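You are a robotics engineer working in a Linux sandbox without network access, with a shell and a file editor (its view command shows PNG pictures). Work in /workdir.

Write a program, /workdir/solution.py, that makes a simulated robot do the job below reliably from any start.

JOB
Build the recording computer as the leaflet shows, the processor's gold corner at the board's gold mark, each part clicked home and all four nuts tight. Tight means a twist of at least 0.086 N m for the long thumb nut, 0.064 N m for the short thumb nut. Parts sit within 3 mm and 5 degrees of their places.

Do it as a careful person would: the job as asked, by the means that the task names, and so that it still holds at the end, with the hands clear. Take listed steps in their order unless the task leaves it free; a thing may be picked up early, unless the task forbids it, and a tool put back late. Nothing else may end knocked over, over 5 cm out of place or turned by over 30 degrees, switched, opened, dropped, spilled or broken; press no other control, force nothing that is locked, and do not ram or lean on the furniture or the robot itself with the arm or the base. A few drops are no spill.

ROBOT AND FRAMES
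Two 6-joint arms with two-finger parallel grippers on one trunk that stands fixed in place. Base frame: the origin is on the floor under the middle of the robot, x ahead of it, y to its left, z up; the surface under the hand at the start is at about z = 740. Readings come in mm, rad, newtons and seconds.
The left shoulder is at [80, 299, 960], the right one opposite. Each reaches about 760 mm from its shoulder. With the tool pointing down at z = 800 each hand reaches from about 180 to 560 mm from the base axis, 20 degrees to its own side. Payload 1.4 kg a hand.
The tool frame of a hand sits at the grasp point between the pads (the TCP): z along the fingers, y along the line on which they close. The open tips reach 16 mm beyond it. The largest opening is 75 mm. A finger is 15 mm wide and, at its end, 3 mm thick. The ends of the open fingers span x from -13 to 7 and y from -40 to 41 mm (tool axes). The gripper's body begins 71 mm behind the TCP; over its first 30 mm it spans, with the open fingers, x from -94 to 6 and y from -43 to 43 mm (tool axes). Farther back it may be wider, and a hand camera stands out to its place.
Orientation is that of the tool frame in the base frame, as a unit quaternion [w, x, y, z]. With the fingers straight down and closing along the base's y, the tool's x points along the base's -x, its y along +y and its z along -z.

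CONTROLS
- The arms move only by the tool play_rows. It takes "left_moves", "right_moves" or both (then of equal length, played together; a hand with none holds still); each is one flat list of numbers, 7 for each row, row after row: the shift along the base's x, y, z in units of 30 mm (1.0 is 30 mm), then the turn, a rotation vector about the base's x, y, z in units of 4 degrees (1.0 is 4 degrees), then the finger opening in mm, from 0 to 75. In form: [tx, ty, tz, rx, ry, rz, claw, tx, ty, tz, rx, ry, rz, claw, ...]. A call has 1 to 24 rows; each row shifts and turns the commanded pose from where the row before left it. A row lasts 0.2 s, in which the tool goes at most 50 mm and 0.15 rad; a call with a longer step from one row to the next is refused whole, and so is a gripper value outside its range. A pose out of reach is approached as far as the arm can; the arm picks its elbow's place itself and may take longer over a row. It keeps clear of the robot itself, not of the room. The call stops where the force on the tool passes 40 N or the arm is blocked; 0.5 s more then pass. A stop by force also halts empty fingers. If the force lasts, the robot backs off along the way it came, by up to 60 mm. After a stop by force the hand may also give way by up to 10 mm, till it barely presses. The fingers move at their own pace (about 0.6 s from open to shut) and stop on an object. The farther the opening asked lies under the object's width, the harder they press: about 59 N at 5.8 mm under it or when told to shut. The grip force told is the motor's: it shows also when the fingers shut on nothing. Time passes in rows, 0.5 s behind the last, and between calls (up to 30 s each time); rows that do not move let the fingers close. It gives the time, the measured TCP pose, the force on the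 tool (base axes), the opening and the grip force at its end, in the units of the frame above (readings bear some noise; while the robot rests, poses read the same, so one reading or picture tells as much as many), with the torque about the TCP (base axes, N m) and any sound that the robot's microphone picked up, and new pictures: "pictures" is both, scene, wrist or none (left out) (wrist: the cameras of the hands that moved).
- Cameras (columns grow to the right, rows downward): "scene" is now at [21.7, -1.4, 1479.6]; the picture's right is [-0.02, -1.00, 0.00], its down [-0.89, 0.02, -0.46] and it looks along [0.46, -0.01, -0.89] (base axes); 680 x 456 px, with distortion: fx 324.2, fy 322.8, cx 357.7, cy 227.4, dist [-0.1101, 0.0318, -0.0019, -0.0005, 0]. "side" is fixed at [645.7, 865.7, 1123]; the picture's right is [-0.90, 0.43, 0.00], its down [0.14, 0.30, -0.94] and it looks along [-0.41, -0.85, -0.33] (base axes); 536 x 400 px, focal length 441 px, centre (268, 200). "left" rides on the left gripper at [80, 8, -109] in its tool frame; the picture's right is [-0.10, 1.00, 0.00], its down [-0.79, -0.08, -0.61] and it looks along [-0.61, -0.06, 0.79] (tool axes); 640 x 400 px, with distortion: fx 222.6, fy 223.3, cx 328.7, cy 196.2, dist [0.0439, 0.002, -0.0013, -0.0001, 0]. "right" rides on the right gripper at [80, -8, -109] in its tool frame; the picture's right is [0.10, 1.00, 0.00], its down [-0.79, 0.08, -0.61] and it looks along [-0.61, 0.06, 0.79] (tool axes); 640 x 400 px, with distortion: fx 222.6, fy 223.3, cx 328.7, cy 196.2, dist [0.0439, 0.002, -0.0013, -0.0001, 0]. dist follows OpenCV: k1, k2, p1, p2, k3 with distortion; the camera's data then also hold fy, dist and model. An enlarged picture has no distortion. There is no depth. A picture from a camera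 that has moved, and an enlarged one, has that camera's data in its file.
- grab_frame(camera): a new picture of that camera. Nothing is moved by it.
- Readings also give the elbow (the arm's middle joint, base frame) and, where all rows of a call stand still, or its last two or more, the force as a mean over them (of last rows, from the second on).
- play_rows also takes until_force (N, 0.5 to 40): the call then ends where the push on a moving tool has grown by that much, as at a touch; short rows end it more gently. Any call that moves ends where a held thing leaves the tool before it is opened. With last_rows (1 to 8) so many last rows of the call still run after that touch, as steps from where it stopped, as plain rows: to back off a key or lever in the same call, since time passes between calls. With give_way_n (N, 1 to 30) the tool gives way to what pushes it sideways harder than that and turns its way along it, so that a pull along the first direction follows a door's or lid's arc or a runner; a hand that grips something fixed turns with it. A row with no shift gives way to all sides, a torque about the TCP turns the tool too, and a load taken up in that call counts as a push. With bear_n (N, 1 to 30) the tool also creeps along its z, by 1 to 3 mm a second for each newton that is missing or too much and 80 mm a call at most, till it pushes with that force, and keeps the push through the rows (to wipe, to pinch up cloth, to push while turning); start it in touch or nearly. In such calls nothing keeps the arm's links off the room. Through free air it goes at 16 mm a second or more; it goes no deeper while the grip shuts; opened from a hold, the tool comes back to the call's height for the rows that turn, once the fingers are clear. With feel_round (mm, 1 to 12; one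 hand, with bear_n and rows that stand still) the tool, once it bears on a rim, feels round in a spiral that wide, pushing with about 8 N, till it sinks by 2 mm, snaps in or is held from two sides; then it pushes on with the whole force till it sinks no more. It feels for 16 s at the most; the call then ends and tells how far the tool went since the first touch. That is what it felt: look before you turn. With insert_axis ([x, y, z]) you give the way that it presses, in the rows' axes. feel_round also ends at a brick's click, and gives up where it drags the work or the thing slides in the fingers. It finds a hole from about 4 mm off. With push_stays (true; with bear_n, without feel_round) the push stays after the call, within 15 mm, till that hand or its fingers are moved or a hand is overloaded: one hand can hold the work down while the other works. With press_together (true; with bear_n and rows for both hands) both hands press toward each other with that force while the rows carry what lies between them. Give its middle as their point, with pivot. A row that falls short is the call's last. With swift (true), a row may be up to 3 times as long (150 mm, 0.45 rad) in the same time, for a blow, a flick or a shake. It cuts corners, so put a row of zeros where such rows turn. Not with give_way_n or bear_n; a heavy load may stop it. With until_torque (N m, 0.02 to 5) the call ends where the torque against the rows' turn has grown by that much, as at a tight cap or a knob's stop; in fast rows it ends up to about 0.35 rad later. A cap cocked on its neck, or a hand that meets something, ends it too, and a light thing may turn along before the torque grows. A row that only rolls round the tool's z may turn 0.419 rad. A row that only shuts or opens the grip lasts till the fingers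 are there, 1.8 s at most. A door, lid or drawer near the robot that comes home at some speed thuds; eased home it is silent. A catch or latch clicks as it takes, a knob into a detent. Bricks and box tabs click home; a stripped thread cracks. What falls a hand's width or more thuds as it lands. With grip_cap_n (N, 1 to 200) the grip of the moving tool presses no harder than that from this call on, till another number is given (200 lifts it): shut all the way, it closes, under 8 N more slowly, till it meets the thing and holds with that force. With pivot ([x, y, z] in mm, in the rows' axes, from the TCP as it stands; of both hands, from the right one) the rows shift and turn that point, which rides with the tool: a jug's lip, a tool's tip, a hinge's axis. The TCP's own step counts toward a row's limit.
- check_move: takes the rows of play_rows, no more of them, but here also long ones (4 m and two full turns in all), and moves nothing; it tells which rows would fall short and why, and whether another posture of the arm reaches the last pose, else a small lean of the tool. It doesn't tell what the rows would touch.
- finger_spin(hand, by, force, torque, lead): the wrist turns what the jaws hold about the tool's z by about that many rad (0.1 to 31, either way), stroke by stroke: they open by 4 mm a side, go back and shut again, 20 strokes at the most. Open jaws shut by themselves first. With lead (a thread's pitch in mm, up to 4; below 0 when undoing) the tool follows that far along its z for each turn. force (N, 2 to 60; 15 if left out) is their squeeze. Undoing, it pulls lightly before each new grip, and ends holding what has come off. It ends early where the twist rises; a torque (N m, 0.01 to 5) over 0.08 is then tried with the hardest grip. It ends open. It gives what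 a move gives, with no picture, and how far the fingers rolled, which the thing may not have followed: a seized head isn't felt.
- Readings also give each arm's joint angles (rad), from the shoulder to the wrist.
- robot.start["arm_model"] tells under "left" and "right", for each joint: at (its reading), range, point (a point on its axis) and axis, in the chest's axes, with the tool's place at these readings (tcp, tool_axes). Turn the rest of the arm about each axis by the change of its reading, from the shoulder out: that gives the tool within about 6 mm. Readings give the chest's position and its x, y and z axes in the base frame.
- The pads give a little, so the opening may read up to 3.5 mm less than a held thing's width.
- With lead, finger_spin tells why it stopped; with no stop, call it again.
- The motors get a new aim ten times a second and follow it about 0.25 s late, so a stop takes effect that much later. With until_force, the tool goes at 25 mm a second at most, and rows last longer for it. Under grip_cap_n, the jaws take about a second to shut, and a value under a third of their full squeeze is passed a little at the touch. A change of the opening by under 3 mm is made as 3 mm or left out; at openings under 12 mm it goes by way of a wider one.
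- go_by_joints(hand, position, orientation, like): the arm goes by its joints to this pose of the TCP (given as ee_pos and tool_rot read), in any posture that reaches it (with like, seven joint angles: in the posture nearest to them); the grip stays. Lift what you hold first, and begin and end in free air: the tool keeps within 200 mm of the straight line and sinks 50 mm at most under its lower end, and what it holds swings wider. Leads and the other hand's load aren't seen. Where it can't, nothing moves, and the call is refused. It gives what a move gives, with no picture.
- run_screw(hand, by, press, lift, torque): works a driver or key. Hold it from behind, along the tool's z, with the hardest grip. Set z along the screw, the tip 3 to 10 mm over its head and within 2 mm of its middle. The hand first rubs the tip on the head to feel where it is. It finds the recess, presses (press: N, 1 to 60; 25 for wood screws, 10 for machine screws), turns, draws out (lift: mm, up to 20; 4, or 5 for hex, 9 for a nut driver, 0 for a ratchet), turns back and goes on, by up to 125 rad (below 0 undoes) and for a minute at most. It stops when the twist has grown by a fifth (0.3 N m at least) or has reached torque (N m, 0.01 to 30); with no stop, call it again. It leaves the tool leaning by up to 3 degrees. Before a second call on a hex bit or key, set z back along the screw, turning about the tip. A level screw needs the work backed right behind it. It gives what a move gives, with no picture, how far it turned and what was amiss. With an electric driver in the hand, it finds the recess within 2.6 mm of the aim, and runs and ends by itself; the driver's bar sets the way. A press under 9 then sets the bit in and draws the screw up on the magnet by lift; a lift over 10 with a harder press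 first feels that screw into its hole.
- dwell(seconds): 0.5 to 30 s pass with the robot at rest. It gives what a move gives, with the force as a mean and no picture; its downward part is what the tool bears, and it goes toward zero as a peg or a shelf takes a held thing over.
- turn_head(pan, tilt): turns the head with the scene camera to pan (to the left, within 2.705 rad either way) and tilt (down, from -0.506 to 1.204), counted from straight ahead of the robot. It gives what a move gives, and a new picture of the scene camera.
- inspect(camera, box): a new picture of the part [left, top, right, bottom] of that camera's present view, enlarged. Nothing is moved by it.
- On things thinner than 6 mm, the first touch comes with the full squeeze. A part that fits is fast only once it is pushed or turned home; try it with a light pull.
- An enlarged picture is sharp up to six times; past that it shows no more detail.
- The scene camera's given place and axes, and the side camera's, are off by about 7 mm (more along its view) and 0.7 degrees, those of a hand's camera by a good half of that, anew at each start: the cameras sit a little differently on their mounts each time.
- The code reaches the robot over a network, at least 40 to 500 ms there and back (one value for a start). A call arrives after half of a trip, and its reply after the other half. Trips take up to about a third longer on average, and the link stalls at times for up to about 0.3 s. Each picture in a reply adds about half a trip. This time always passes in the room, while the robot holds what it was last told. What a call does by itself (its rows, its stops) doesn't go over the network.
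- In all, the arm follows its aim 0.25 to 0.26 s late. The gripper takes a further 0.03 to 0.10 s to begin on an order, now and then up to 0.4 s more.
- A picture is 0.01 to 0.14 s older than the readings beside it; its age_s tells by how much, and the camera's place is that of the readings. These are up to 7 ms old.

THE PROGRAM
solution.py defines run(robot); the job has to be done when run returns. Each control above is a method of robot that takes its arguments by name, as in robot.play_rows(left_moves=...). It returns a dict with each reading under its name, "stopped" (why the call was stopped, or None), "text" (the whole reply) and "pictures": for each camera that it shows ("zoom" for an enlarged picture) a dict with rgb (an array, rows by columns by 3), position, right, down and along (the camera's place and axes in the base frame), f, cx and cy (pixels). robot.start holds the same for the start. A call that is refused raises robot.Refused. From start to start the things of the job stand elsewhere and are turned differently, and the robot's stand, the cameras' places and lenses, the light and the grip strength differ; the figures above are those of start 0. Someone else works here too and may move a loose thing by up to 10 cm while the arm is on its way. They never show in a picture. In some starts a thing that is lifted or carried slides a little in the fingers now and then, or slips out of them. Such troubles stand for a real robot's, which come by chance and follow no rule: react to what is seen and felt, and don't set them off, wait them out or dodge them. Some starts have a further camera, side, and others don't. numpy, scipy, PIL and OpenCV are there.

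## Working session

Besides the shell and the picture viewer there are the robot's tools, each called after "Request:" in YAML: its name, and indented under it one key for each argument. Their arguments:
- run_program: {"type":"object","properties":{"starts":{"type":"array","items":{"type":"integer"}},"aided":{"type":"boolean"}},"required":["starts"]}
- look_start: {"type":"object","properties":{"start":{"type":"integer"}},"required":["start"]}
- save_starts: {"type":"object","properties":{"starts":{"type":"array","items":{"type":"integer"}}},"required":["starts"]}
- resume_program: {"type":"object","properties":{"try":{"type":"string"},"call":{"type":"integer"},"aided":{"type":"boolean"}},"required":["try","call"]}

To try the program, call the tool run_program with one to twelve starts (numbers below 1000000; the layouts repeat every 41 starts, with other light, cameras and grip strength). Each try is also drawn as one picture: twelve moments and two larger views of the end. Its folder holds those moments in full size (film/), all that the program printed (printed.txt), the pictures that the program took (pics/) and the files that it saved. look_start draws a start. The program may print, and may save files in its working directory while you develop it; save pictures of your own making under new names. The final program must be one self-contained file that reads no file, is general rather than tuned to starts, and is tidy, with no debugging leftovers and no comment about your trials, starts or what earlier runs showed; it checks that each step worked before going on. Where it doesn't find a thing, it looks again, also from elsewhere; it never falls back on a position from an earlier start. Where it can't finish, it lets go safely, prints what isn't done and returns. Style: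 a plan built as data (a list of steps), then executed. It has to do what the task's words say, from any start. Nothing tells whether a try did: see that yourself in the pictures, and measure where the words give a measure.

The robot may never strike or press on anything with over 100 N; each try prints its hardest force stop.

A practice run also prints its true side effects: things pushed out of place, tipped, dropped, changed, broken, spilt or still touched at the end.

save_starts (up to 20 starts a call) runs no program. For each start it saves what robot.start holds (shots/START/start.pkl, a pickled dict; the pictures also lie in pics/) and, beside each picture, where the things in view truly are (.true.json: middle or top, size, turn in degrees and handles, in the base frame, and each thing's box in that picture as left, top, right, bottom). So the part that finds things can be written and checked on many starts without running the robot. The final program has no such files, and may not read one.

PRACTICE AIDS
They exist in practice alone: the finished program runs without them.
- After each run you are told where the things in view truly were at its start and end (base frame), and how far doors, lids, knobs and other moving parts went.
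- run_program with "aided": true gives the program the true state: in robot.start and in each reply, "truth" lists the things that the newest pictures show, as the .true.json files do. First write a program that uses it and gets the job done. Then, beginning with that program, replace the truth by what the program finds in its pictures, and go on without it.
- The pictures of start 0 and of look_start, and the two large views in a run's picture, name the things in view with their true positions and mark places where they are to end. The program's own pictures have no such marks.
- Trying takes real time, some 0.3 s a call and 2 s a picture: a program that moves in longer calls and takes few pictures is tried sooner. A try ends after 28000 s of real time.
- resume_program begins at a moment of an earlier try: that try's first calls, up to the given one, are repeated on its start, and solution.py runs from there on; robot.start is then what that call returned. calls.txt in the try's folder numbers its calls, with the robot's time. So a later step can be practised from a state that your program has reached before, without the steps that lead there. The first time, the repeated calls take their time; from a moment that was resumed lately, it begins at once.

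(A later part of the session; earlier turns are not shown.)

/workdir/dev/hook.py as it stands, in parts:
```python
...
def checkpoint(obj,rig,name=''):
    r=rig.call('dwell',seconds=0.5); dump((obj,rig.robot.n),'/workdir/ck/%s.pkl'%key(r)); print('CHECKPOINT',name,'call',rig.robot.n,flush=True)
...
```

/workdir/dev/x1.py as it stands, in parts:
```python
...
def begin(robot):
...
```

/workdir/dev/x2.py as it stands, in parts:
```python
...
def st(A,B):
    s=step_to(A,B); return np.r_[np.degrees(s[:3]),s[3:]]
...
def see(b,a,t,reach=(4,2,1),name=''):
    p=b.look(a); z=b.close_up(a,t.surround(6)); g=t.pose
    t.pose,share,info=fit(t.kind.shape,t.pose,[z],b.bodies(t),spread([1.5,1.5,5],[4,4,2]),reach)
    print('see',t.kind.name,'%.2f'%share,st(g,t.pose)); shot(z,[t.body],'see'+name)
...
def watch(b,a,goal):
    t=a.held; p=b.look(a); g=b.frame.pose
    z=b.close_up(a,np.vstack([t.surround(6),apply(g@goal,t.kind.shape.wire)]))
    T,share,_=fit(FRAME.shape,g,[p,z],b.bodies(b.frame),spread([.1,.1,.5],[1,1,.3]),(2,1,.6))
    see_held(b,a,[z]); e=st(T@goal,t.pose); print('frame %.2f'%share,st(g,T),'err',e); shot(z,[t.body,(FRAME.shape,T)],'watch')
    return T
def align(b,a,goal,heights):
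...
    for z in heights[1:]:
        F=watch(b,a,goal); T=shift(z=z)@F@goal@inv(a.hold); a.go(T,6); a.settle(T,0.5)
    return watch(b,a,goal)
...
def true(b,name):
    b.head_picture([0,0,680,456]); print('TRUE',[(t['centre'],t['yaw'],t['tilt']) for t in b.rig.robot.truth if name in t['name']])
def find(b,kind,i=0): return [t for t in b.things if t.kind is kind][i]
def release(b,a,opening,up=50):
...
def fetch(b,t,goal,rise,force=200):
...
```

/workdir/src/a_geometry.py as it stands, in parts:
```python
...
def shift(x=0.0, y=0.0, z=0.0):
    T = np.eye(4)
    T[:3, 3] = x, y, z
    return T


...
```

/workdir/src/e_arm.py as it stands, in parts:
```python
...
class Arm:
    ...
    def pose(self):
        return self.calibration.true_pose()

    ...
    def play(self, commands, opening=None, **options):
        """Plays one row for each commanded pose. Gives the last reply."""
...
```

```bash
cd /workdir; cat src/f_bench.py src/g_planning.py
```

```text
from e_arm import *

LOG = lambda *a: None
HEAD = {"pan": 0.03, "tilt": 1.08}
WIDE_VIEW = [80, 0, 560, 300]


# ---------------------------------------------------------------- what is known of the table

class Bench:
    """The things on the table and the looks by which they are kept track of. The head's camera sets the world's axes."""

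    def __init__(self, rig):
        self.rig = rig
        self.things = []
        self.frame = None
        self.head = None
        self.wood = {}
        self.table_chart = self.board_chart = None

    def bodies(self, *but):
        return [thing.body for thing in self.things if thing not in but]

    def on_table(self, points, margin):
        """Which points lie among the things that stood on the table, and so surely over it."""
        return (points[:, :2] @ self.rim[:, :2].T + self.rim[:, 2]).max(1) < -margin

    def screens(self):
        """The parts of the robot that may stand in the head camera's way."""
        return [(TRUNK, np.eye(4))]

    def head_picture(self, box):
        shot = self.rig.inspect("scene", box)
        return Picture(shot["rgb"], shot["f"], (shot["cx"], shot["cy"]), self.head)

    def panorama(self):
        """The whole table at the camera's sharpest."""
        lens = self.rig.lenses["scene"]
        grid = np.array(list(itertools.product(np.arange(150, 781, 30), np.arange(-660, 721, 30), (TABLE, TABLE + 60))))
        pixels = lens.pixels(apply(inv(self.head), grid))
        pixels = pixels[((pixels > 0) & (pixels < lens.size)).all(1)]
        width, height = (math.ceil(v / 6) for v in lens.size)
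        tiles = []
        for top in range(int(pixels[:, 1].min()), int(pixels[:, 1].max()) - 8, height - 6):
            columns = pixels[(pixels[:, 1] >= top) & (pixels[:, 1] < top + height), 0]
            count = math.ceil((np.ptp(columns) - 8) / (width - 8))
            for left in np.linspace(columns.min(), columns.max() - width, count).astype(int).tolist():
                tiles.append(self.head_picture([left, top, left + width, top + height]))
        whole = mosaic(tiles)
        whole.screens = self.screens()
        return whole

    def survey(self, kinds):
        """Finds the frame, sets the world's axes by it, finds all else and charts the table."""
        shot = self.rig.call("turn_head", **HEAD)["pictures"]["scene"]
        self.rig.call("dwell", seconds=2)
        self.head = camera_pose(shot)
        picture = self.panorama()
        self.frame = Finder(picture, []).find(FRAME)
        if not self.frame:
            raise Trouble("the frame is not to be seen")
        level = flat(*self.frame.pose[:2, 3], yaw_of(self.frame.pose))
        self.head = picture.pose = level @ inv(self.frame.pose) @ self.head
        self.frame.pose = level
        finder = Finder(picture, [self.frame.body])
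        self.wood["scene"] = finder.wood
        leaflet = finder.find(LEAFLET_FOOT, [np.array([level[0, 3] + 280, 0, TABLE])], 220, 0.3)
        leaflet.kind = LEAFLET
        finder.bodies.append(leaflet.body)
        parts = finder.parts(kinds)
        self.things = [self.frame, leaflet] + parts + finder.furniture(self.frame, parts)
        self.chart_rim()
        self.table_chart = Chart([picture], np.eye(4), (130, 860), (-700, 760), TABLE, 1.0, 36)
        self.table_chart.forget(picture, self.bodies() + picture.screens)
        self.board_chart = Chart([picture], level, pm(122), pm(122), BOARD_TOP, 0.5, 16)

    def chart_rim(self):
        feet = [thing.middle[None] for thing in self.things] + [apply(self.frame.pose, FRAME.shape.corners[0] * 0.9)]
        self.rim = ConvexHull(np.vstack(feet)[:, :2]).equations

    def look(self, arm, box=WIDE_VIEW):
        """A picture by a hand's camera; it also tells the arm where it truly is."""
        picture = arm.picture(box)
        J = arm.calibration.slopes(arm.calibration.state, arm.mount @ shift(z=250))[3:]
        doubt = np.sqrt(np.trace(J @ arm.calibration.cover @ J.T))
        self.board_chart.frame = self.frame.pose
        for reach in sorted({float(np.clip(3 * doubt, 5, 40)), 40.0}):
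            picture.pose = arm.pose @ arm.mount
            count, cover = locate(picture, [self.table_chart, self.board_chart], self.bodies(), reach, 4, 15)
            placed = count >= (25 if reach > 12 else 10) and arm.calibration.observe(
                arm.mount, picture.pose, 2 * cover + np.linalg.inv(spread(0.04, 0.15)))
            LOG("look", arm.hand, round(doubt, 1), round(reach), count, placed)
            if placed:
                break
        arm.update()
        picture.pose, picture.screens = arm.pose @ arm.mount, finger_bodies(arm.pose, arm.width)
        return picture

    def close_up(self, arm, points):
        return arm.picture(arm.lens.box(apply(inv(arm.pose @ arm.mount), points), 4))
from f_bench import *

HOVER = 30.0        # mm between a grasp and the pose from which it is approached
ROOMY = 30.0        # mm that a travelling hand keeps from all things
MEETING_PLACES = np.array([at(axes(*R.T), place) for place in ((360, 0, 960), (430, 0, 940))
                           for R in Rotation.random(1500, random_state=0).as_matrix()])


# ---------------------------------------------------------------- planning who takes a part how

def opening_for(grasp, gap=4.0):
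    return min(75.0, grasp.width + 2 * gap)


@dataclass(eq=False)
class Stance:
    """An arm with a grasp on a part that is in some place."""
    arm: Arm
    grasp: Grasp
    place: np.ndarray           # the part's pose
    likeness: np.ndarray        # the turn of the part in which the grasp is meant
    cost: float
    in_air: bool = False

    @property
    def tool(self):
        return self.place @ self.likeness @ self.grasp.pose

    def away(self, mm):
        """The tool's pose, backed off on the way by which it comes and goes."""
        return self.tool @ shift(z=-mm) if self.in_air else shift(z=mm) @ self.tool


class Planner:
    """Finds stances that bring a part to its seat: take, put, and in between set down and take again, or hand over."""

    def __init__(self, bench, thing, seat, rise, spoiled=()):
        self.bench = bench
        self.thing = thing
        self.kind = thing.kind
        self.seat = seat
        self.rise = rise
        self.spoiled = spoiled
        self.obstacles = bench.bodies(thing) + [(TABLE_TOP, np.eye(4)), (TRUNK, np.eye(4))]
        self.holds = list(itertools.product(bench.rig.arms, self.kind.grasps))
        self.costs = functools.cache(self.costs)
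        self.checked = functools.cache(self.checked)
        self.link = functools.cache(self.link)

    @functools.cache
    def places(self, where):
        if where == "table":
            return self.spots()
        return {"start": self.thing.pose[None], "seat": self.seat[None], "air": MEETING_PLACES}[where]

    def spots(self):
        """Poses in which the part may be set down, well within what surely is table."""
        rests = [rest for rest in self.kind.rests if rest.height == 0 and self.kind not in (MEMORY, DRIVE)
                 and (self.kind.folds == 0 or rest.down[2] < -0.99 or self.kind in (GRAPHICS, SOUND) and not rest.rare)]
        grid = np.array(list(itertools.product(np.arange(220, 600, 20), np.arange(-460, 461, 20), [TABLE + 15])))
        grid = grid[self.bench.on_table(grid, 10)]
        size = self.kind.shape.ball()[1]
        free = [min(shape.distance(apply(inv(T), p[None]), 200) for shape, T in self.bench.bodies(self.thing)) for p in grid]
        grid = grid[np.array(free) > size + 22]
        chosen = []
        for aim in ((330, -330), (330, 330), (260, 0), (300, -150), (300, 150), (420, -250), (420, 250)):
            chosen += [tuple(grid[norm(grid[:, :2] - aim, axis=1).argmin(), :2])] if len(grid) else []
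        poses = [shift(*spot) @ self.kind.resting(rest, yaw) for spot in sorted(set(chosen)) for rest in rests
                 for yaw in rad(np.arange(0, 360 / ((self.kind.folds or 360) if abs(rest.down[2]) > 0.99 else 1), 30))]
        return np.array(poses).reshape(-1, 4, 4)

    def costs(self, hold, where):
        """What a hold costs in each place and likeness, going by reach and tilt alone."""
        arm, grasp = hold
        likenesses = self.kind.likenesses[:1 if where == "air" else None]
        tools = self.places(where)[:, None] @ (likenesses @ grasp.pose)
        room = arm.calibration.room(tools)
        if where == "air":
            room = np.minimum(room, arm.calibration.room(tools @ shift(z=-1.5 * HOVER)))
            cost = 3 * np.maximum(0.5 - room, 0) + np.maximum(-tools[..., 2, 2] * -1, 0)
        else:
            room = np.minimum(room, arm.calibration.room(shift(z=HOVER + self.rise * (where == "seat")) @ tools) + 0.02)
            tilt = np.arccos(np.clip(-tools[..., 2, 2], -1, 1))
            cost = 4 * np.maximum(0.2 - room, 0) + (2.0 if where == "seat" else 0.7) * tilt ** 2
            cost += 3 * abs(tools[..., 2, 1]) * (self.kind.folds == 0) + np.where(tilt > 1.6, np.inf, 0)
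        return np.where(room > 0.04, cost, np.inf)

    def checked(self, hold, where, place, likeness):
        """The stance with the cost of its tight spots added, or None if it would touch something."""
        cost = self.costs(hold, where)[place, likeness]
        stance = Stance(*hold, self.places(where)[place], self.kind.likenesses[likeness], cost, where == "air")
        stance.cost += sum(3.0 for arm, T in self.spoiled if arm is stance.arm and max(apart(T, stance.tool)) < 12)
        arm, opening = stance.arm, opening_for(stance.grasp, 3)
        for mm in (0, 0.5 * HOVER, HOVER + self.rise * (where == "seat")):
            bodies = arm.bodies(stance.away(mm), opening)
            gap = clearance(bodies[2:], self.obstacles, 14) - 5
            gap = min(gap, clearance(bodies[:2], self.obstacles, 5) + (0.8 if mm == 0 else 0)) if gap > 0 else gap
            if gap < 1 or where == "air" and clearance(bodies + [(self.kind.shape, stance.place)], self.obstacles, 30) < 30:
                return None
            stance.cost = max(stance.cost, cost + 1.5 / gap - 0.3)
        return stance

    def ends(self, where, most=30):
        """The best stance of each hold at the start or the seat, cheapest first."""
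        entries = [(hold[1].cost + cost, k, likeness) for k, hold in enumerate(self.holds)
                   for likeness, cost in enumerate(self.costs(hold, where)[0]) if cost < np.inf]
        best = {}
        for bound, k, likeness in sorted(entries):
            hold = self.holds[k]
            if hold not in best or best[hold].cost > bound - hold[1].cost + 0.1:
                stance = self.checked(hold, where, 0, likeness)
                if stance and (hold not in best or stance.cost < best[hold].cost):
                    best[hold] = stance
        return sorted(best.values(), key=lambda stance: stance.cost + stance.grasp.cost)

    def set_down(self, giver, taker):
        """Stances in which one hold sets the part down and another takes it."""
        costs = [self.costs(hold, "table") for hold in (giver, taker)]
        total = costs[0].min(1, initial=np.inf) + costs[1].min(1, initial=np.inf)
        for place in np.argsort(total)[:min(6, np.isfinite(total).sum())]:
            pair = [next(filter(None, (self.checked(hold, "table", place, likeness)
                                       for likeness in np.argsort(cost[place])[:4] if cost[place, likeness] < np.inf)), None)
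                    for hold, cost in zip((giver, taker), costs)]
            if all(pair):
                return 2.0 + pair[0].cost + pair[1].cost, pair

    def hand_over(self, giver, taker):
        """Stances in which one hand passes the part to the other."""
        options = []
        for likeness in self.kind.likenesses[::1 if self.kind.folds else 3]:
            hold = taker[0], Grasp(likeness @ taker[1].pose, taker[1].width, 0)
            hands = [hand_bodies(grasp.pose, opening_for(grasp, 6)) for _, grasp in (giver, hold)]
            gap = clearance([hands[0][2]], hands[1], 32) / 4
            gap = min(gap, clearance([hands[1][2]], hands[0][:2], 32) / 4) if gap > 3 else gap
            gap = min(gap, clearance(hands[0][:2], hands[1][:2], 8)) if gap > 3 else gap
            if gap > 3:
                total = (self.costs(giver, "air") + self.costs(hold, "air"))[:, 0]
                for place in np.argsort(total)[:min(3, np.isfinite(total).sum())]:
                    pair = [self.checked(one, "air", place, 0) for one in (giver, hold)]
                    if all(pair) and clearance(*(s.arm.bodies(s.tool, 20)[2:] for s in pair), 20) > 12:
                        pair[1] = Stance(*taker, pair[1].place, likeness, pair[1].cost, True)
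                        options.append((2.5 + 8 / gap + pair[0].cost + pair[1].cost, pair))
                        break
        return min(options, key=lambda option: option[0], default=None)

    def link(self, giver, taker):
        options = [self.set_down(giver, taker), self.hand_over(giver, taker) if giver[0] is not taker[0] else None]
        return min(filter(None, options), key=lambda option: option[0], default=None)

    def route(self, holding=None):
        """Stances in pairs, each for taking the part and for putting it; None if there is no way."""
        firsts, lasts = [holding] if holding else self.ends("start"), self.ends("seat")
        pairs = [(a.cost + a.grasp.cost + b.cost + 2 * b.grasp.cost, a, b) for a in firsts for b in lasts]
        pairs.sort(key=lambda entry: entry[0])
        cost, best = min(((cost, [a, b]) for cost, a, b in pairs if (a.arm, a.grasp) == (b.arm, b.grasp)),
                         key=lambda entry: entry[0], default=(np.inf, None))
        for count, (ends, a, b) in enumerate(pairs):
            if ends + 2.5 > cost or count > (150 if best else 500):
                break
            link = self.link((a.arm, a.grasp), (b.arm, b.grasp))
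            if link and ends + link[0] < cost:
                cost, best = ends + link[0], [a, *link[1], b]
        middles = sorted(self.holds, key=lambda hold: hold[1].cost + np.random.default_rng(id(hold) % 1000).random())
        for (ends, a, b), middle in itertools.product(pairs[:3], middles):
            if ends + 7 > cost:
                break
            one = self.link((a.arm, a.grasp), middle)
            two = one and ends + one[0] + 3 < cost and self.link(middle, (b.arm, b.grasp))
            if two and ends + one[0] + two[0] + middle[1].cost < cost:
                cost, best = ends + one[0] + two[0] + middle[1].cost, [a, *one[1], *two[1], b]
        self.cost = cost
        return best


# ---------------------------------------------------------------- planning the way of an arm

def find_way(arm, target, obstacles):
    """Joint angles along a way to the target that keeps more clear of all things the farther it is from its ends."""
    calibration, rng = arm.calibration, np.random.default_rng(0)
    first, last = calibration.q, calibration.joints(target)

    def gap(T):
        movers = arm.bodies(T, arm.opening) + ([(arm.held.kind.shape, T @ arm.hold)] if arm.held else [])
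        return min(clearance(movers, obstacles, ROOMY), 0.4 * clearance(movers, [(TABLE_TOP, np.eye(4))], ROOMY / 0.4))

    ends = [(T, gap(T)) for T in (arm.pose, target)]

    def clear(q):
        T = calibration.true_pose(q=q)
        need = min(min(0.7 * room, room) - 0.5 + 0.2 * norm(T[:3, 3] - end[:3, 3]) for end, room in ends)
        return gap(T) >= min(need, ROOMY)

    def stretch(a, b):
        count = max(1, math.ceil((abs(b - a) @ (450, 450, 350, 250, 200, 120)) / 45))
        return [a + (b - a) * k / count for k in range(1, count + 1)]

    backed = [T for end, _ in ends for mm in (40, 90, 150) for T in (shift(z=mm) @ end, end @ shift(z=-mm))]
    nodes = [first, last] + [calibration.joints(T) for T in backed if calibration.room(T) > 0.03]
    for width in (0.15, 0.3, 0.5):
        nodes += [first + (last - first) * rng.random() + width * (rng.normal(size=6) - (0, 1, 0, 0, 0, 0)) for _ in range(30)]
        nodes[2:] = [q for q in nodes[2:] if room_of(q) > 0.03 and q[2] > 0.45 and tool_pose(arm.side, q)[0, 3] > 170 and clear(q)]
        lengths = norm((np.array(nodes)[:, None] - nodes) * (3, 3, 2, 1, 1, 0.5), axis=2) + 0.2
        good = set()
        for _ in range(60):
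            total, after = dijkstra(lengths, indices=1, return_predecessors=True)
            if np.isinf(total[0]):
                break
            chain = [0]
            while chain[-1] != 1:
                chain.append(after[chain[-1]])
            for a, b in zip(chain, chain[1:]):
                if (a, b) not in good and not all(clear(q) for q in stretch(nodes[a], nodes[b])[:-1]):
                    lengths[a, b] = lengths[b, a] = np.inf
                    break
                good.add((a, b))
            else:
                return [q for a, b in zip(chain, chain[1:]) for q in stretch(nodes[a], nodes[b])]
    raise Trouble(f"there is no clear way for the {arm.hand} arm")
```

```bash
cd /workdir; cat dev/hook.py dev/x1.py dev/x2.py dev/t_plan.py dev/t_find.py dev/lib.py dev/ov.py solution.py
```

```text
"""dev helpers: checkpoints, logging"""
import sys,os,time,pickle,copyreg,hashlib; sys.path.insert(0,'/workdir/src'); sys.path.insert(0,'/workdir/dev')
import numpy as np, cv2
cv2.setNumThreads(1)
np.set_printoptions(precision=2,suppress=True,linewidth=170)
import b_models as M
class Spy:
    def __init__(s,robot,n=0): s.r=robot; s.n=n; s.start=robot.start; s.Refused=robot.Refused; s.truth=robot.start.get('truth'); s.t=robot.start.get('time')
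    def __getattr__(s,k):
        if k.startswith('__'): raise AttributeError(k)
        def f(**a):
            s.n+=1; r=getattr(s.r,k)(**a)
            if r.get('truth'): s.truth=r['truth']
            s.t=r.get('time',s.t); s.last=r
            return r
        return f
def consts():
    d={}
    for k,v in vars(M).items():
        if isinstance(v,(M.Kind,M.Shape)): d[k]=v
        if isinstance(v,M.Kind):
            for i,r in enumerate(v.rests): d['%s.%d'%(k,i)]=r
            d[k+'.shape']=v.shape
    return d
def dump(obj,path):
    ids={id(v):k for k,v in consts().items()}
    class P(pickle.Pickler):
        def persistent_id(s,o): return 'robot' if isinstance(o,Spy) else ids.get(id(o))
    with open(path,'wb') as f: P(f).dump(obj)
def load(path,robot=None):
    d=consts()
    class U(pickle.Unpickler):
        def persistent_load(s,k): return robot if k=='robot' else d[k]
    return U(open(path,'rb')).load()
import glob
def key(r): return '_'.join('%.1f'%v for v in np.r_[r['time'],r['left_ee_pos'],r['right_ee_pos']])
os.makedirs('/workdir/ck',exist_ok=True)
def checkpoint(obj,rig,name=''):
    r=rig.call('dwell',seconds=0.5); dump((obj,rig.robot.n),'/workdir/ck/%s.pkl'%key(r)); print('CHECKPOINT',name,'call',rig.robot.n,flush=True)
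def restore(robot):
    if not robot.start.get('time'): return None
    v=lambda k:np.array(k.split('_'),float); me=v(key(robot.start))
    d,f=min((np.linalg.norm(v(os.path.basename(f)[:-4])-me)-1e-5*(os.path.getmtime(f)-time.time()),f) for f in glob.glob('/workdir/ck/*.pkl'))
    if d>2: print('restore off by',d)
    obj,robot.n=load(f,robot); return obj
src=open('/workdir/dev/meas.py').read()
from c_vision import *
exec(src[src.index('def draw'):src.index('def shows')])
count=[0]
def shot(picture,bodies,name,**k):
    count[0]+=1; cv2.imwrite('o%03d_%s.jpg'%(count[0],name),draw(picture,bodies,**k)[...,::-1])
from hook import *
from f_bench import *
KINDS=[SOUND]+[MEMORY]*4+[CHIP_COOLER,FAN,GRAPHICS,HEAT_SINK,DRIVE,DRIVE,SHORT_NUT,SHORT_NUT,PROCESSOR,LONG_NUT,LONG_NUT]
def down(yaw,p,tilt=0): return at(turn(Z*yaw)@turn(Y*(PI-tilt)),p)
def begin(robot):
    robot=Spy(robot); b=restore(robot)
    if b: return b
    rig=Rig(robot); b=Bench(rig)
    for a in rig.arms: a.go(down(0.3*-a.side,[200,-560*a.side,1000]),40)
    b.survey(KINDS); print([(t.kind.name,round(t.score,2)) for t in b.things])
    for a in rig.arms:
        a.go(down(0.5*a.side,[330,-330*a.side,950]),40); print('mount',a.find_mount(),a.mount[:3,3]); b.look(a)
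        for yaw,p,tilt in ((-0.5,[420,400,930],0.3),(1.2,[360,200,930],0),(0.5,[330,330,950],0)):
            a.go(down(yaw*a.side,np.array(p)*[1,-a.side,1],tilt),40); T=a.pose; b.look(a); print(np.array(apart(T,a.pose)))
    checkpoint(b,rig,'survey'); return b
from x1 import *
from g_planning import *
from t_plan import desc,STEPS
def grasp(c,way,touch,depth,x=0.7):
    c=unit(np.array(c,float)); way=unit(np.array(way,float)); return axes(np.cross(c,way),c,way,touch)@shift(-x,0,-depth)
def about(frame,pose,info):
    R=frame[:3,:3].T; A=np.vstack([np.c_[R,0*R],R@rigid_slopes(frame[None,:3,3],pose[:3,3])[0]]); return A.T@info@A
def st(A,B):
    s=step_to(A,B); return np.r_[np.degrees(s[:3]),s[3:]]
def transit(a,T,b):
    o=[x for x in b.rig.arms if x is not a][0]; a.trail*=0; a.command=a.reading; t0=time.process_time()
    way=find_way(a,T,b.bodies(a.held)+[(TRUNK,np.eye(4))]+o.bodies(o.pose,o.opening))
    r=a.play([tool_pose(a.side,q) for q in way]); print('way',len(way),'%.1fs'%(time.process_time()-t0),r['stopped'],np.array(apart(a.pose,T)))
def park(b,a): transit(a,down(0.3*-a.side,[200,-560*a.side,1000]),b)
def route(b,t,goal,rise):
    p=Planner(b,t,b.frame.pose@goal,rise); r=p.route(); print(t.kind.name,desc(r),p.cost); return r
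def choose(a,poses):
    r=[min(a.calibration.joints(T)[1] for T in Ts) for Ts in poses]; print('rooms',np.array(r)); return int(np.argmax(r))
def see(b,a,t,reach=(4,2,1),name=''):
    p=b.look(a); z=b.close_up(a,t.surround(6)); g=t.pose
    t.pose,share,info=fit(t.kind.shape,t.pose,[z],b.bodies(t),spread([1.5,1.5,5],[4,4,2]),reach)
    print('see',t.kind.name,'%.2f'%share,st(g,t.pose)); shot(z,[t.body],'see'+name)
def see_held(b,a,pics,reach=(2.5,1.2,0.7)):
    t=a.held; g=a.hold
    T,share,info=fit(t.kind.shape,a.pose@a.hold,pics,b.bodies(t),about(a.pose,t.pose,spread([.7,3,.7],[2,.5,2])),reach,a.pose@a.nominal)
    a.hold=inv(a.pose)@T; a.update(); print('held %.2f'%share,st(a.nominal,a.hold),'sd',np.sqrt(np.diag(np.linalg.inv(info)))[3:])
def pick(b,a,t,G,width,gap=4,force=200,lift=30):
    a.opening=min(75,width+2*gap); transit(a,shift(z=30)@t.pose@G,b); see(b,a,t)
    a.go(shift(z=14)@t.pose@G); a.settle(shift(z=14)@t.pose@G,1); see(b,a,t,(2,1))
    a.go(t.pose@G,6); a.settle(t.pose@G); print('at',st(t.pose@G,a.pose)); r=a.grip(0,force); print('grip',a.width,a.read('gripper_force'))
    h=inv(a.pose)@t.pose; n=inv(G); d=step_to(n,h); a.nominal=a.hold=nudged(n,d*[0,1,0,1,0,1]); a.held=t
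    a.go(shift(z=lift)@a.pose,8); z=b.close_up(a,t.surround(6)); see_held(b,a,[z]); shot(z,[t.body],'held')
def watch(b,a,goal):
    t=a.held; p=b.look(a); g=b.frame.pose
    z=b.close_up(a,np.vstack([t.surround(6),apply(g@goal,t.kind.shape.wire)]))
    T,share,_=fit(FRAME.shape,g,[p,z],b.bodies(b.frame),spread([.1,.1,.5],[1,1,.3]),(2,1,.6))
    see_held(b,a,[z]); e=st(T@goal,t.pose); print('frame %.2f'%share,st(g,T),'err',e); shot(z,[t.body,(FRAME.shape,T)],'watch')
    return T
def align(b,a,goal,heights):
    transit(a,shift(z=heights[0])@b.frame.pose@goal@inv(a.hold),b)
    for z in heights[1:]:
        F=watch(b,a,goal); T=shift(z=z)@F@goal@inv(a.hold); a.go(T,6); a.settle(T,0.5)
    return watch(b,a,goal)
def say(a,r,*x): print('>>',*x,'|',[l for l in r['text'].split('\n') if not l.startswith(('left','right','chest','head','time'))],'z %.1f'%a.pose[2,3],'F',a.read('force'),'w',a.width,'t',r['time'],flush=True)
def true(b,name):
    b.head_picture([0,0,680,456]); print('TRUE',[(t['centre'],t['yaw'],t['tilt']) for t in b.rig.robot.truth if name in t['name']])
def find(b,kind,i=0): return [t for t in b.things if t.kind is kind][i]
def release(b,a,opening,up=50):
    relieve(a); a.held=None; a.command=a.reading; a.trail*=0; a.grip(opening); a.go(shift(z=up)@a.pose,8)
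def fetch(b,t,goal,rise,force=200):
    r=route(b,t,goal,rise)
    for o in b.rig.arms:
        if o is not r[0].arm and abs(o.pose[1,3])<500: park(b,o)
    for k in range(0,len(r),2):
        a=r[k].arm; pick(b,a,t,r[k].likeness@r[k].grasp.pose,r[k].grasp.width,force=force)
        if k+2<len(r):
            T=r[k+1].tool@inv(r[k].likeness@r[k].grasp.pose)@inv(a.hold); transit(a,shift(z=30)@T,b); b.look(a); a.go(shift(z=4)@T); a.settle(shift(z=4)@T)
            a.go(shift(z=-4)@T,1.5,until_force=5); t.pose=T@a.hold; release(b,a,r[k].grasp.width+8,30)
    return a,goal@r[-1].likeness@inv(r[-2].likeness),r[-1].grasp.width
def install(b,t,goal,rise,forces=(20,28),feel=3):
    a,goal,w=fetch(b,t,goal,rise)
    align(b,a,goal,(rise+30,rise+8,rise+2)); a.goal=goal; checkpoint(b,b.rig,'aligned '+t.kind.name)
    r=a.play([a.command]*2,bear_n=12,feel_round=feel,insert_axis=[0,0,-1]); say(a,r,'feel'); watch(b,a,goal)
    for n in forces:
        r=a.play([a.command]*6,bear_n=n,insert_axis=[0,0,-1]); say(a,r,n); watch(b,a,goal)
    release(b,a,w+6,40); true(b,t.kind.name.split()[-1]); t.pose=b.frame.pose@goal; see(b,a,t); print('seat err',st(goal,inv(b.frame.pose)@t.pose)); t.pose=b.frame.pose@goal; t.done=True
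    checkpoint(b,b.rig,'done '+t.kind.name)

def relieve(a):
    f=a.read('force')[2]
    if f>5: say(a,a.play([shift(z=min(40,4+1.3*f))@a.command],until_force=2),'relieve')
    a.command=a.reading; a.trail*=0
def around(T,P,phi): return shift(*P)@turn(Z*phi)@shift(*-P)@T
def span(b,a,t,T,P):
    obs=b.bodies(t)+[(TRUNK,np.eye(4))]; out=[]
    for s in (1,-1):
        phi=0
        while abs(phi)<2.5:
            U=around(T,P,phi+s*0.1)
            if a.calibration.room(U)<0.05 or clearance(a.bodies(U,32),obs,3)<2: break
            phi+=s*0.1
        out.append(phi)
    return out
def nut(b,t):
    b.head_picture([0,0,680,456]); c=[x for x in b.rig.robot.truth if 'nut' in x['name'] and norm(x['centre']-t.middle)<15]
    return (c[0]['centre'][2],c[0]['yaw'],c[0]['tilt']) if c else None
def stroke(b,a,t,T,P,hi,lo,force,dz=0):
    T=shift(z=dz)@T; n=int(np.ceil((hi-lo)/0.12)); phis=np.linspace(hi,lo,n+1)
    now=yaw_of(a.pose@inv(T)); m=int(np.ceil(abs(hi-now)/0.12))+1
    a.follow([around(T,P,f) for f in np.linspace(now,hi,m+1)[1:]],30); a.grip(0,force)
    r=a.follow([around(T,P,f) for f in phis[1:]]); s=[l for l in r['text'].split('\n') if not l.startswith(('left','right','chest','head','time'))]
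    out=(s,'F',a.read('force'),'M',a.read('wrist_torque'),'g',a.read('gripper_force'),a.width,'dz %.1f'%(a.pose[2,3]-T[2,3])); a.grip(30); print(force,'%.0f'%np.degrees(hi-lo),nut(b,t),*out,r['time'],flush=True)
from hook import *
from g_planning import *
import b_models as M
class Fake:
    def __init__(s): s.start=pickle.load(open('/workdir/shots/0/start.pkl','rb'))
K={v.name:v for k,v in vars(M).items() if isinstance(v,Kind)}
STEPS=[(PROCESSOR,shift(0,50,31.4),5),(HEAT_SINK,shift(0,50,37.4),20)]+[(LONG_NUT,shift(x,y,44.4),17) for x,y in STUDS]+[(FAN,shift(0,50,73.5),5)]+[(MEMORY,shift(x,y,27),6) for x,y in MEMORY_SLOTS]+[(CHIP_COOLER,shift(82,-82,26.4),5),(GRAPHICS,shift(*POSTS[0],29),11),(SOUND,shift(*POSTS[1],29),11)]+[(SHORT_NUT,shift(x,y,92),10) for x,y in POSTS]+[(DRIVE,shift(x,y,13)@turn(Z*PI),20) for x,y in BAYS]
def tilt(s): return int(round(np.degrees(np.arccos(np.clip(-s.tool[2,2],-1,1)))))
def desc(r): return ' '.join('%s%s%d'%(s.arm.hand[0].upper(),'a' if s.in_air else '',tilt(s)) for s in r) if r else 'NONE'
def bench(s):
    b=Bench(Rig(Fake())); b.things=[Thing(K[n],T,K[n].rests[i]) for n,T,i in pickle.load(open('/workdir/dev/found%d.pkl'%s,'rb'))]; b.frame=b.things[0]; b.chart_rim(); return b
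if __name__=='__main__':
  for s in eval(sys.argv[1]):
    b=bench(s); done=[]; out=[]; t00=time.time()
    for kind,seat,rise in STEPS:
        c=[t for t in b.things if t.kind is kind and t not in done]
        if not c: out.append(kind.name[:5]+' ?'); continue
        t=c[0]; t0=time.time(); p=Planner(b,t,b.frame.pose@seat,rise); r=p.route()
        out.append('%s %s (%.1f%s)'%(kind.name[:5],desc(r),p.cost,'' if r else ' %d/%d'%(len(p.ends('start')),len(p.ends('seat'))))+(' %.0fs'%(time.time()-t0) if time.time()-t0>5 else '')); t.pose=b.frame.pose@seat; done.append(t)
    print(s,b.frame.pose[:2,3].round(),round(np.degrees(yaw_of(b.frame.pose))),'%.0fs'%(time.time()-t00),' | '.join(out),flush=True)
from lib import *
from d_finding import *
cv2.setNumThreads(1)
NAMES={'frame':'open computer frame','fan':'cooling fan','long nut':'long thumb nut','short nut':'short thumb nut'}
ims=[]
for s in eval(sys.argv[1]):
    M=mosaic([pic(q) for q in log(s) if q['tag']=='tile']); tr=truth(s); t0=time.time()
    f=Finder(M,[(TRUNK,np.eye(4))]); fr=f.find(FRAME); B=flat(*fr.pose[:2,3],yaw_of(fr.pose)); M.pose=B@inv(fr.pose)@M.pose; fr.pose=B
    t=[x for x in tr if 'frame' in x['name']][0]; off=np.r_[np.array(t['centre'][:2])-apply(B,[18,0,0])[:2],0]
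    f=Finder(M,[(TRUNK,np.eye(4)),fr.body]); lf=f.find(LEAFLET_FOOT,[np.array([B[0,3]+280,0,TABLE])],220,0.3); lf.kind=LEAFLET; f.bodies.append(lf.body)
    P=f.parts([SOUND]+[MEMORY]*4+[CHIP_COOLER,FAN,GRAPHICS,HEAT_SINK,DRIVE,DRIVE,SHORT_NUT,SHORT_NUT,PROCESSOR,LONG_NUT,LONG_NUT]); th=[fr,lf]+P+f.furniture(fr,P); out=[]
    for x in th:
        k=x.kind; c=[t for t in tr if t['name']==NAMES.get(k.name,k.name)]; e=''
        if c:
            t=min(c,key=lambda t:norm(x.middle+off-t['centre'])); d=norm(x.middle+off-t['centre']); tilt=np.degrees(np.arccos(np.clip(x.pose[2,2],-1,1)))
            if (d>15 and not(k is DRIVE and 30<d<42)) or abs(tilt-t['tilt'])>5: e=' ERR(%.0f,%.0f/%d)'%(d,tilt,t['tilt'])
        if e or x.score<0.6: out.append('%s %.2f%s'%(k.name,x.score,e))
    print(s,len(P),len(th),'%.0fs'%(time.time()-t0),', '.join(out),flush=True)
    pickle.dump([(x.kind.name,x.pose,x.kind.rests.index(x.rest) if x.rest in x.kind.rests else 0) for x in th],open('found%d.pkl'%s,'wb'))
    c=M.cut(np.array([[160,-520,740],[160,560,740],[760,620,740],[760,-550,740]]),1.3); ims.append(draw(c,[x.body for x in th]))
sheet(ims[:4],'/workdir/v/%s.png'%sys.argv[2],2,0.9)
import sys,time,pickle,json,glob; sys.path.insert(0,'/workdir/src'); sys.path.insert(0,'/workdir/dev')
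from c_vision import *
from sheet import sheet
np.set_printoptions(precision=2,suppress=True,linewidth=170)
src=open('/workdir/dev/meas.py').read(); exec(src[src.index('def draw'):])
def pic(q,pose=None): return Picture(q['rgb'],q['f'],(q['cx'],q['cy']),camera_pose(q) if pose is None else pose)
STARTS=[0,1,2,3,4,5,6,7,8,9,10,11,12,14]
def log(s): return pickle.load(open('/workdir/runs/%s_start%d/log.pkl'%('008' if s in(2,3) else '009',s),'rb'))
def truth(s):
    d={}
    for f in glob.glob(f'/workdir/shots/{s}/pics/*.true.json'):
        for t in json.load(open(f))['things']: d[(t['name'],tuple(t['centre']))]=t
    return list(d.values())
def save(im,name='s'): cv2.imwrite('/workdir/v/%s.png'%name,im[...,::-1])
import sys,glob,cv2
from sheet import sheet
d=sorted(glob.glob('/workdir/runs/%s*'%sys.argv[1]))[-1]; fs=sorted(glob.glob(d+'/o*.jpg'))
idx=list(eval(sys.argv[2])) if len(sys.argv)>2 else range(len(fs))
fs=[fs[i] for i in idx if i<len(fs)]
sheet([cv2.imread(f)[...,::-1] for f in fs],'/workdir/v/s.png',int(sys.argv[3]) if len(sys.argv)>3 else 3,float(sys.argv[4]) if len(sys.argv)>4 else 0.7,[f.split('/')[-1][1:-4] for f in fs]); print(len(glob.glob(d+'/o*.jpg')))
import sys; sys.path.insert(0,'/workdir/dev')
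from x2 import *
def run(robot):
    b=begin(robot); L,a=b.rig.arms; t,T,P,hi,lo=a.x; last=nut(b,t)[1]; n=0
    for k in range(20):
        stroke(b,a,t,T,P,hi,lo,4,-4); y=nut(b,t)[1]; d=(last-y)%360; last=y
        if d<10 or d>350: break
    checkpoint(b,b.rig,'seated')
    for f in (4,6,8,10,14,18,24,30,40,60,60): stroke(b,a,t,T,P,hi,lo,f,-4)
```

View /workdir/start0/pics/000_scene.png

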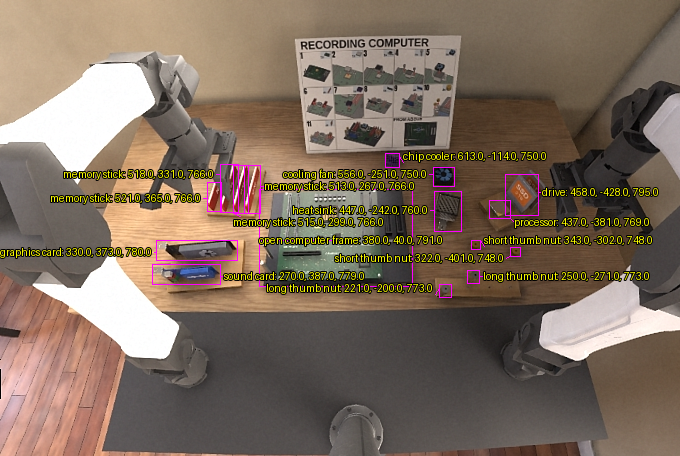

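```bash
cd /workdir; ls v runs | head -120; cat runs/021_start0/printed.txt | tail -20; cat dev/sheet.py; sed -n '/^def draw/,$p' dev/meas.py
```

```text
runs:
002_start0
003_start0
004_start0
005_start0
006_start0
007_start0
008_start1
008_start2
008_start3
008_start4
009_start0
009_start1
009_start10
009_start11
009_start12
009_start14
009_start4
009_start5
009_start6
009_start7
009_start8
009_start9
010_start0
010_start1
011_start0
012_start0
013_start0
014_start0
015_start0
016_start0
017_start0
018_start0
019_start0
020_start0
021_start0

v:
s.png
sheet0.png
sheet1.png
t.png
4 80 (807.0, 134.0, 0) [] F [5.9 3.7 0.3] M [-0.09  0.04  0.05] g 5.8 18.9 dz -1.0 596.8
4 80 (807.0, 54.0, 0) [] F [2.8 1.2 0.4] M [-0.02 -0.09  0.05] g 6.9 19.5 dz -1.9 607.5
4 80 (807.0, -24.0, 0) [] F [-4.2 -4.2 -0.2] M [ 0.06 -0.02  0.03] g 7.1 19.3 dz -2.1 617.7
4 80 (806.0, -100.0, 0) [] F [2.5 1.3 0. ] M [-0.03 -0.09  0.03] g 6.0 18.3 dz -1.5 627.7
4 80 (806.0, 179.0, 0) [] F [3.1 3.1 1. ] M [-0.09 -0.05  0.05] g 6.5 19.1 dz -0.4 638.0
4 80 (806.0, 100.0, 0) [] F [ 4.5  3.1 -0.8] M [-0.03 -0.07  0.06] g 7.2 19.5 dz -1.4 648.7
4 80 (806.0, 46.0, 0) [] F [5.7 2.2 1.7] M [-0.07  0.03  0.06] g 6.7 19.3 dz -1.2 659.4
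4 80 (806.0, 38.0, 0) [] F [ 3.7  3.4 -1.4] M [ 0.01 -0.01  0.12] g 7.2 18.5 dz -1.8 670.7
CHECKPOINT seated call 410
4 80 (806.0, 33.0, 0) [] F [ 1.1  0.8 -0.1] M [-0.03  0.    0.  ] g 5.4 18.5 dz -2.6 682.2
6 80 (806.0, 25.0, 0) [] F [2.6 2.4 0. ] M [-0.01 -0.01 -0.01] g 3.4 19.3 dz -1.8 692.3
8 80 (806.0, 24.0, 0) [] F [3.8 2.6 0.1] M [-0.04 -0.02  0.02] g 4.0 19.3 dz -2.8 701.9
10 80 (806.0, 21.0, 0) [] F [ 4.3  1.4 -0.5] M [ 0.07 -0.04  0.09] g 10.9 19.3 dz -2.4 712.1
14 80 (806.0, 20.0, 0) [] F [7.2 3.6 1.9] M [-0.09  0.06  0.07] g 16.2 19.1 dz -1.3 722.0
18 80 (806.0, 16.0, 0) [] F [ 5.   3.3 -0.1] M [-0.08  0.03  0.2 ] g 20.4 19.1 dz -1.9 732.0
24 80 (806.0, 4.0, 0) [] F [3.7 1.4 1. ] M [-0.05  0.03  0.19] g 26.6 18.7 dz -1.5 742.3
30 80 (806.0, -4.0, 0) [] F [5.1 1.  0.2] M [-0.08  0.    0.32] g 27.6 18.1 dz -2.3 751.4
40 80 (806.0, -17.0, 0) [] F [ 0.  -0.9  0.8] M [ 0.02 -0.09  0.09] g 31.6 18.3 dz -0.9 760.7
60 80 (806.0, -61.0, 0) [] F [0.9 0.4 0.5] M [-0.13  0.    0.32] g 58.4 18.1 dz -2.2 769.8
60 80 (806.0, -63.0, 0) [] F [ 1.  -0.6 -0.2] M [-0.24  0.01  0.39] g 59.0 18.5 dz -1.4 778.6
import sys,pickle,numpy as np,cv2
def sheet(imgs,out,cols=3,scale=1.0,labels=None):
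    H=max(i.shape[0] for i in imgs); W=max(i.shape[1] for i in imgs)
    rows=(len(imgs)+cols-1)//cols; S=np.zeros((rows*H,cols*W,3),np.uint8)
    for k,i in enumerate(imgs):
        i=np.ascontiguousarray(i).copy()
        if labels: cv2.putText(i,str(labels[k]),(4,16),0,0.55,(255,255,0),2)
        S[k//cols*H:k//cols*H+i.shape[0],k%cols*W:k%cols*W+i.shape[1]]=i
    if scale!=1: S=cv2.resize(S,None,fx=scale,fy=scale,interpolation=cv2.INTER_AREA if scale<1 else cv2.INTER_CUBIC)
    cv2.imwrite(out,S[...,::-1])
if __name__=='__main__':
    L=pickle.load(open(sys.argv[1],'rb'))
    idx=eval(sys.argv[2]) if len(sys.argv)>2 else range(len(L))
    idx=list(idx)
    sheet([L[i]['rgb'] for i in idx],'/workdir/v/s.png',int(sys.argv[3]) if len(sys.argv)>3 else 3,float(sys.argv[4]) if len(sys.argv)>4 else 1,['%d %s'%(i,L[i].get('tag','')) for i in idx])
    print(len(L))
def draw(pic,bodies,scale=1,crop=None,col=(0,255,255),size=(420,300)):
    """overlay; crop: world point + mm half width"""
    A=np.array([[scale,0,(scale-1)/2],[0,scale,(scale-1)/2]],float); out=tuple(int(v) for v in pic.size*scale)
    if crop is not None:
        c=pic.project(np.array([crop[0]],float))[0]; s=size[0]/2/(crop[1]/pic.grain(np.array([crop[0]],float))[0])
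        A=np.array([[s,0,size[0]/2-s*c[0]],[0,s,size[1]/2-s*c[1]]]); out=size
    im=cv2.warpAffine(pic.rgb,A,out,flags=cv2.INTER_CUBIC)
    for k,(sh,T) in enumerate(bodies):
        _,P,t,w=visible_edges(pic,sh,T,bodies[:k]+bodies[k+1:])
        for a,b in zip(pic.project(P-0.35*t),pic.project(P+0.35*t)):
            cv2.line(im,tuple(int(v) for v in (A@np.r_[a,1])*16),tuple(int(v) for v in (A@np.r_[b,1])*16),col,1,cv2.LINE_AA,4)
    return im
def shows(pic,P): 
    P=np.array([P],float); return pic.inside(pic.project(P),20)[0] and apply(inv(pic.pose),P)[0,2]>0
def tune(make,par,pose,pics,free_pose=(),bodies=(),reaches=(3,2,1.2,0.8,0.6),fixed=(),groups=False):
    par=dict(par); names=[n for n in par if n not in fixed]
    for reach in reaches:
      for it in range(2):
        sh=make(**par); alt=[make(**dict(par,**{n:par[n]+1e-3})) for n in names]; rows=[]
        gs=sorted({p.group for p in pics}) if groups else []
        for p in pics:
            keep,P,t,w=visible_edges(p,sh,pose,list(bodies))
            if len(P)<3: continue
            eye=apply(inv(pose),p.eye); ways,off,clear=edge_offsets(p,P,t,reach); o=sh.outline(eye)
            J=[]
            for a in alt:
                oa=a.outline(eye); J.append(((apply(pose,oa[keep,:3])-P)*ways).sum(1)*1e3 if len(oa)==len(o) else 0*off)
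            Jp=np.einsum('ni,nij->nj',ways,rigid_slopes(P,pose[:3,3]))[:,list(free_pose)]
            Jg=np.zeros((len(P),6*len(gs)))
            if gs: k=gs.index(p.group); Jg[:,6*k:6*k+6]=-np.einsum('ni,nij->nj',ways,rigid_slopes(P,p.eye))
            rows.append((np.c_[np.array(J).T.reshape(len(P),-1),Jp,Jg],off,w*clear/(p.grain(P)+.1)**2))
        J,off,w=(np.concatenate(c) for c in zip(*rows)); x=np.zeros(J.shape[1])
        D=np.diag(np.r_[np.ones(len(names)+len(free_pose))*2,np.tile([1e7,1e7,1e7,100,100,100],len(gs))])
        for _ in range(5):
            tr=w/(1+((off-J@x)/(0.3*reach))**2)**2; H=J.T@(J*tr[:,None])+D; x=np.linalg.solve(H,J.T@(tr*off))
        for n,v in zip(names,x): par[n]+=v
        s=np.zeros(6); s[list(free_pose)]=x[len(names):len(names)+len(free_pose)]; pose=nudged(pose,s)
        for p in pics:
            if gs: k=len(names)+len(free_pose)+6*gs.index(p.group); p.pose=nudged(p.pose,x[k:k+6])
    sd=np.sqrt(np.diag(np.linalg.inv(H)))
    print(' '.join('%s=%.2f%s'%(n,par[n],'?' if s>0.15 else '') for n,s in zip(names,sd)),'| pose',pose[:3,3],np.degrees(turn_of(pose)))
    return par,pose
def plane(pic,F,xs,ys,s,gamma=1.0,step=10):
    """rectified view on F's xy plane, y up, with ticks"""
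    size=(int((xs[1]-xs[0])*s),int((ys[1]-ys[0])*s)); grid=F@shift(xs[0],ys[1],0)@np.diag([1/s,-1/s,1,1])
    im,v=pic.plan_view(grid,size); im=(255*(im/255.)**gamma*v[...,None]).astype(np.uint8); ov=im.copy()
    for x in range(int(np.ceil(xs[0]/step))*step,xs[1],step):
        u=int(round((x-xs[0])*s)); cv2.putText(im,str(x),(u-8,10),0,0.35,(255,255,0),1)
        for y in range(int(np.ceil(ys[0]/step))*step,ys[1],step):
            w=int(round((ys[1]-y)*s)); cv2.drawMarker(im,(u,w),(0,255,255),cv2.MARKER_CROSS,4,1); cv2.putText(im,str(y),(0,w+4),0,0.35,(255,255,0),1)
    return im
```

```bash
cd /workdir
cat >> dev/x2.py <<'E'

def inst2(b,t,goal,rise,forces=(8,12,16,20,24,28),up=40,ck=True):
    a,goal,w=fetch(b,t,goal,rise)
    align(b,a,goal,(rise+30,rise+8,rise+2)); a.goal=goal; a.w=w; checkpoint(b,b.rig,'aligned '+t.kind.name)
    press2(b,a,t,goal,w,forces,up)
def press2(b,a,t,goal,w,forces,up=40):
    for n in forces:
        r=a.play([a.command]*6,bear_n=n,insert_axis=[0,0,-1]); say(a,r,n,'part z %.1f'%(inv(b.frame.pose)@t.pose)[2,3])
    watch(b,a,goal); print('  part',(inv(b.frame.pose)@t.pose)[:3,3])
    release(b,a,w+6,up); true(b,t.kind.name.split()[-1]); t.pose=b.frame.pose@goal; see(b,a,t); print('seat err',st(goal,inv(b.frame.pose)@t.pose)); t.pose=b.frame.pose@goal; t.done=True
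    checkpoint(b,b.rig,'done '+t.kind.name)
E
cat > solution.py <<'E'
import sys; sys.path.insert(0,'/workdir/dev')
from x2 import *
def run(robot):
    b=begin(robot); L,a=b.rig.arms; t,T,P,hi,lo=a.x
    t.pose=at(t.pose,np.r_[t.pose[:2,3],TABLE+43.3]); a.held=None; a.command=a.reading; a.go(shift(z=60)@a.pose,8)
    inst2(b,find(b,FAN),shift(0,50,72.7),5)
    inst2(b,find(b,CHIP_COOLER),shift(82,-82,26.4),5)
    inst2(b,find(b,MEMORY),shift(*MEMORY_SLOTS[0],27),6)
E
```

```text
(no output)
```

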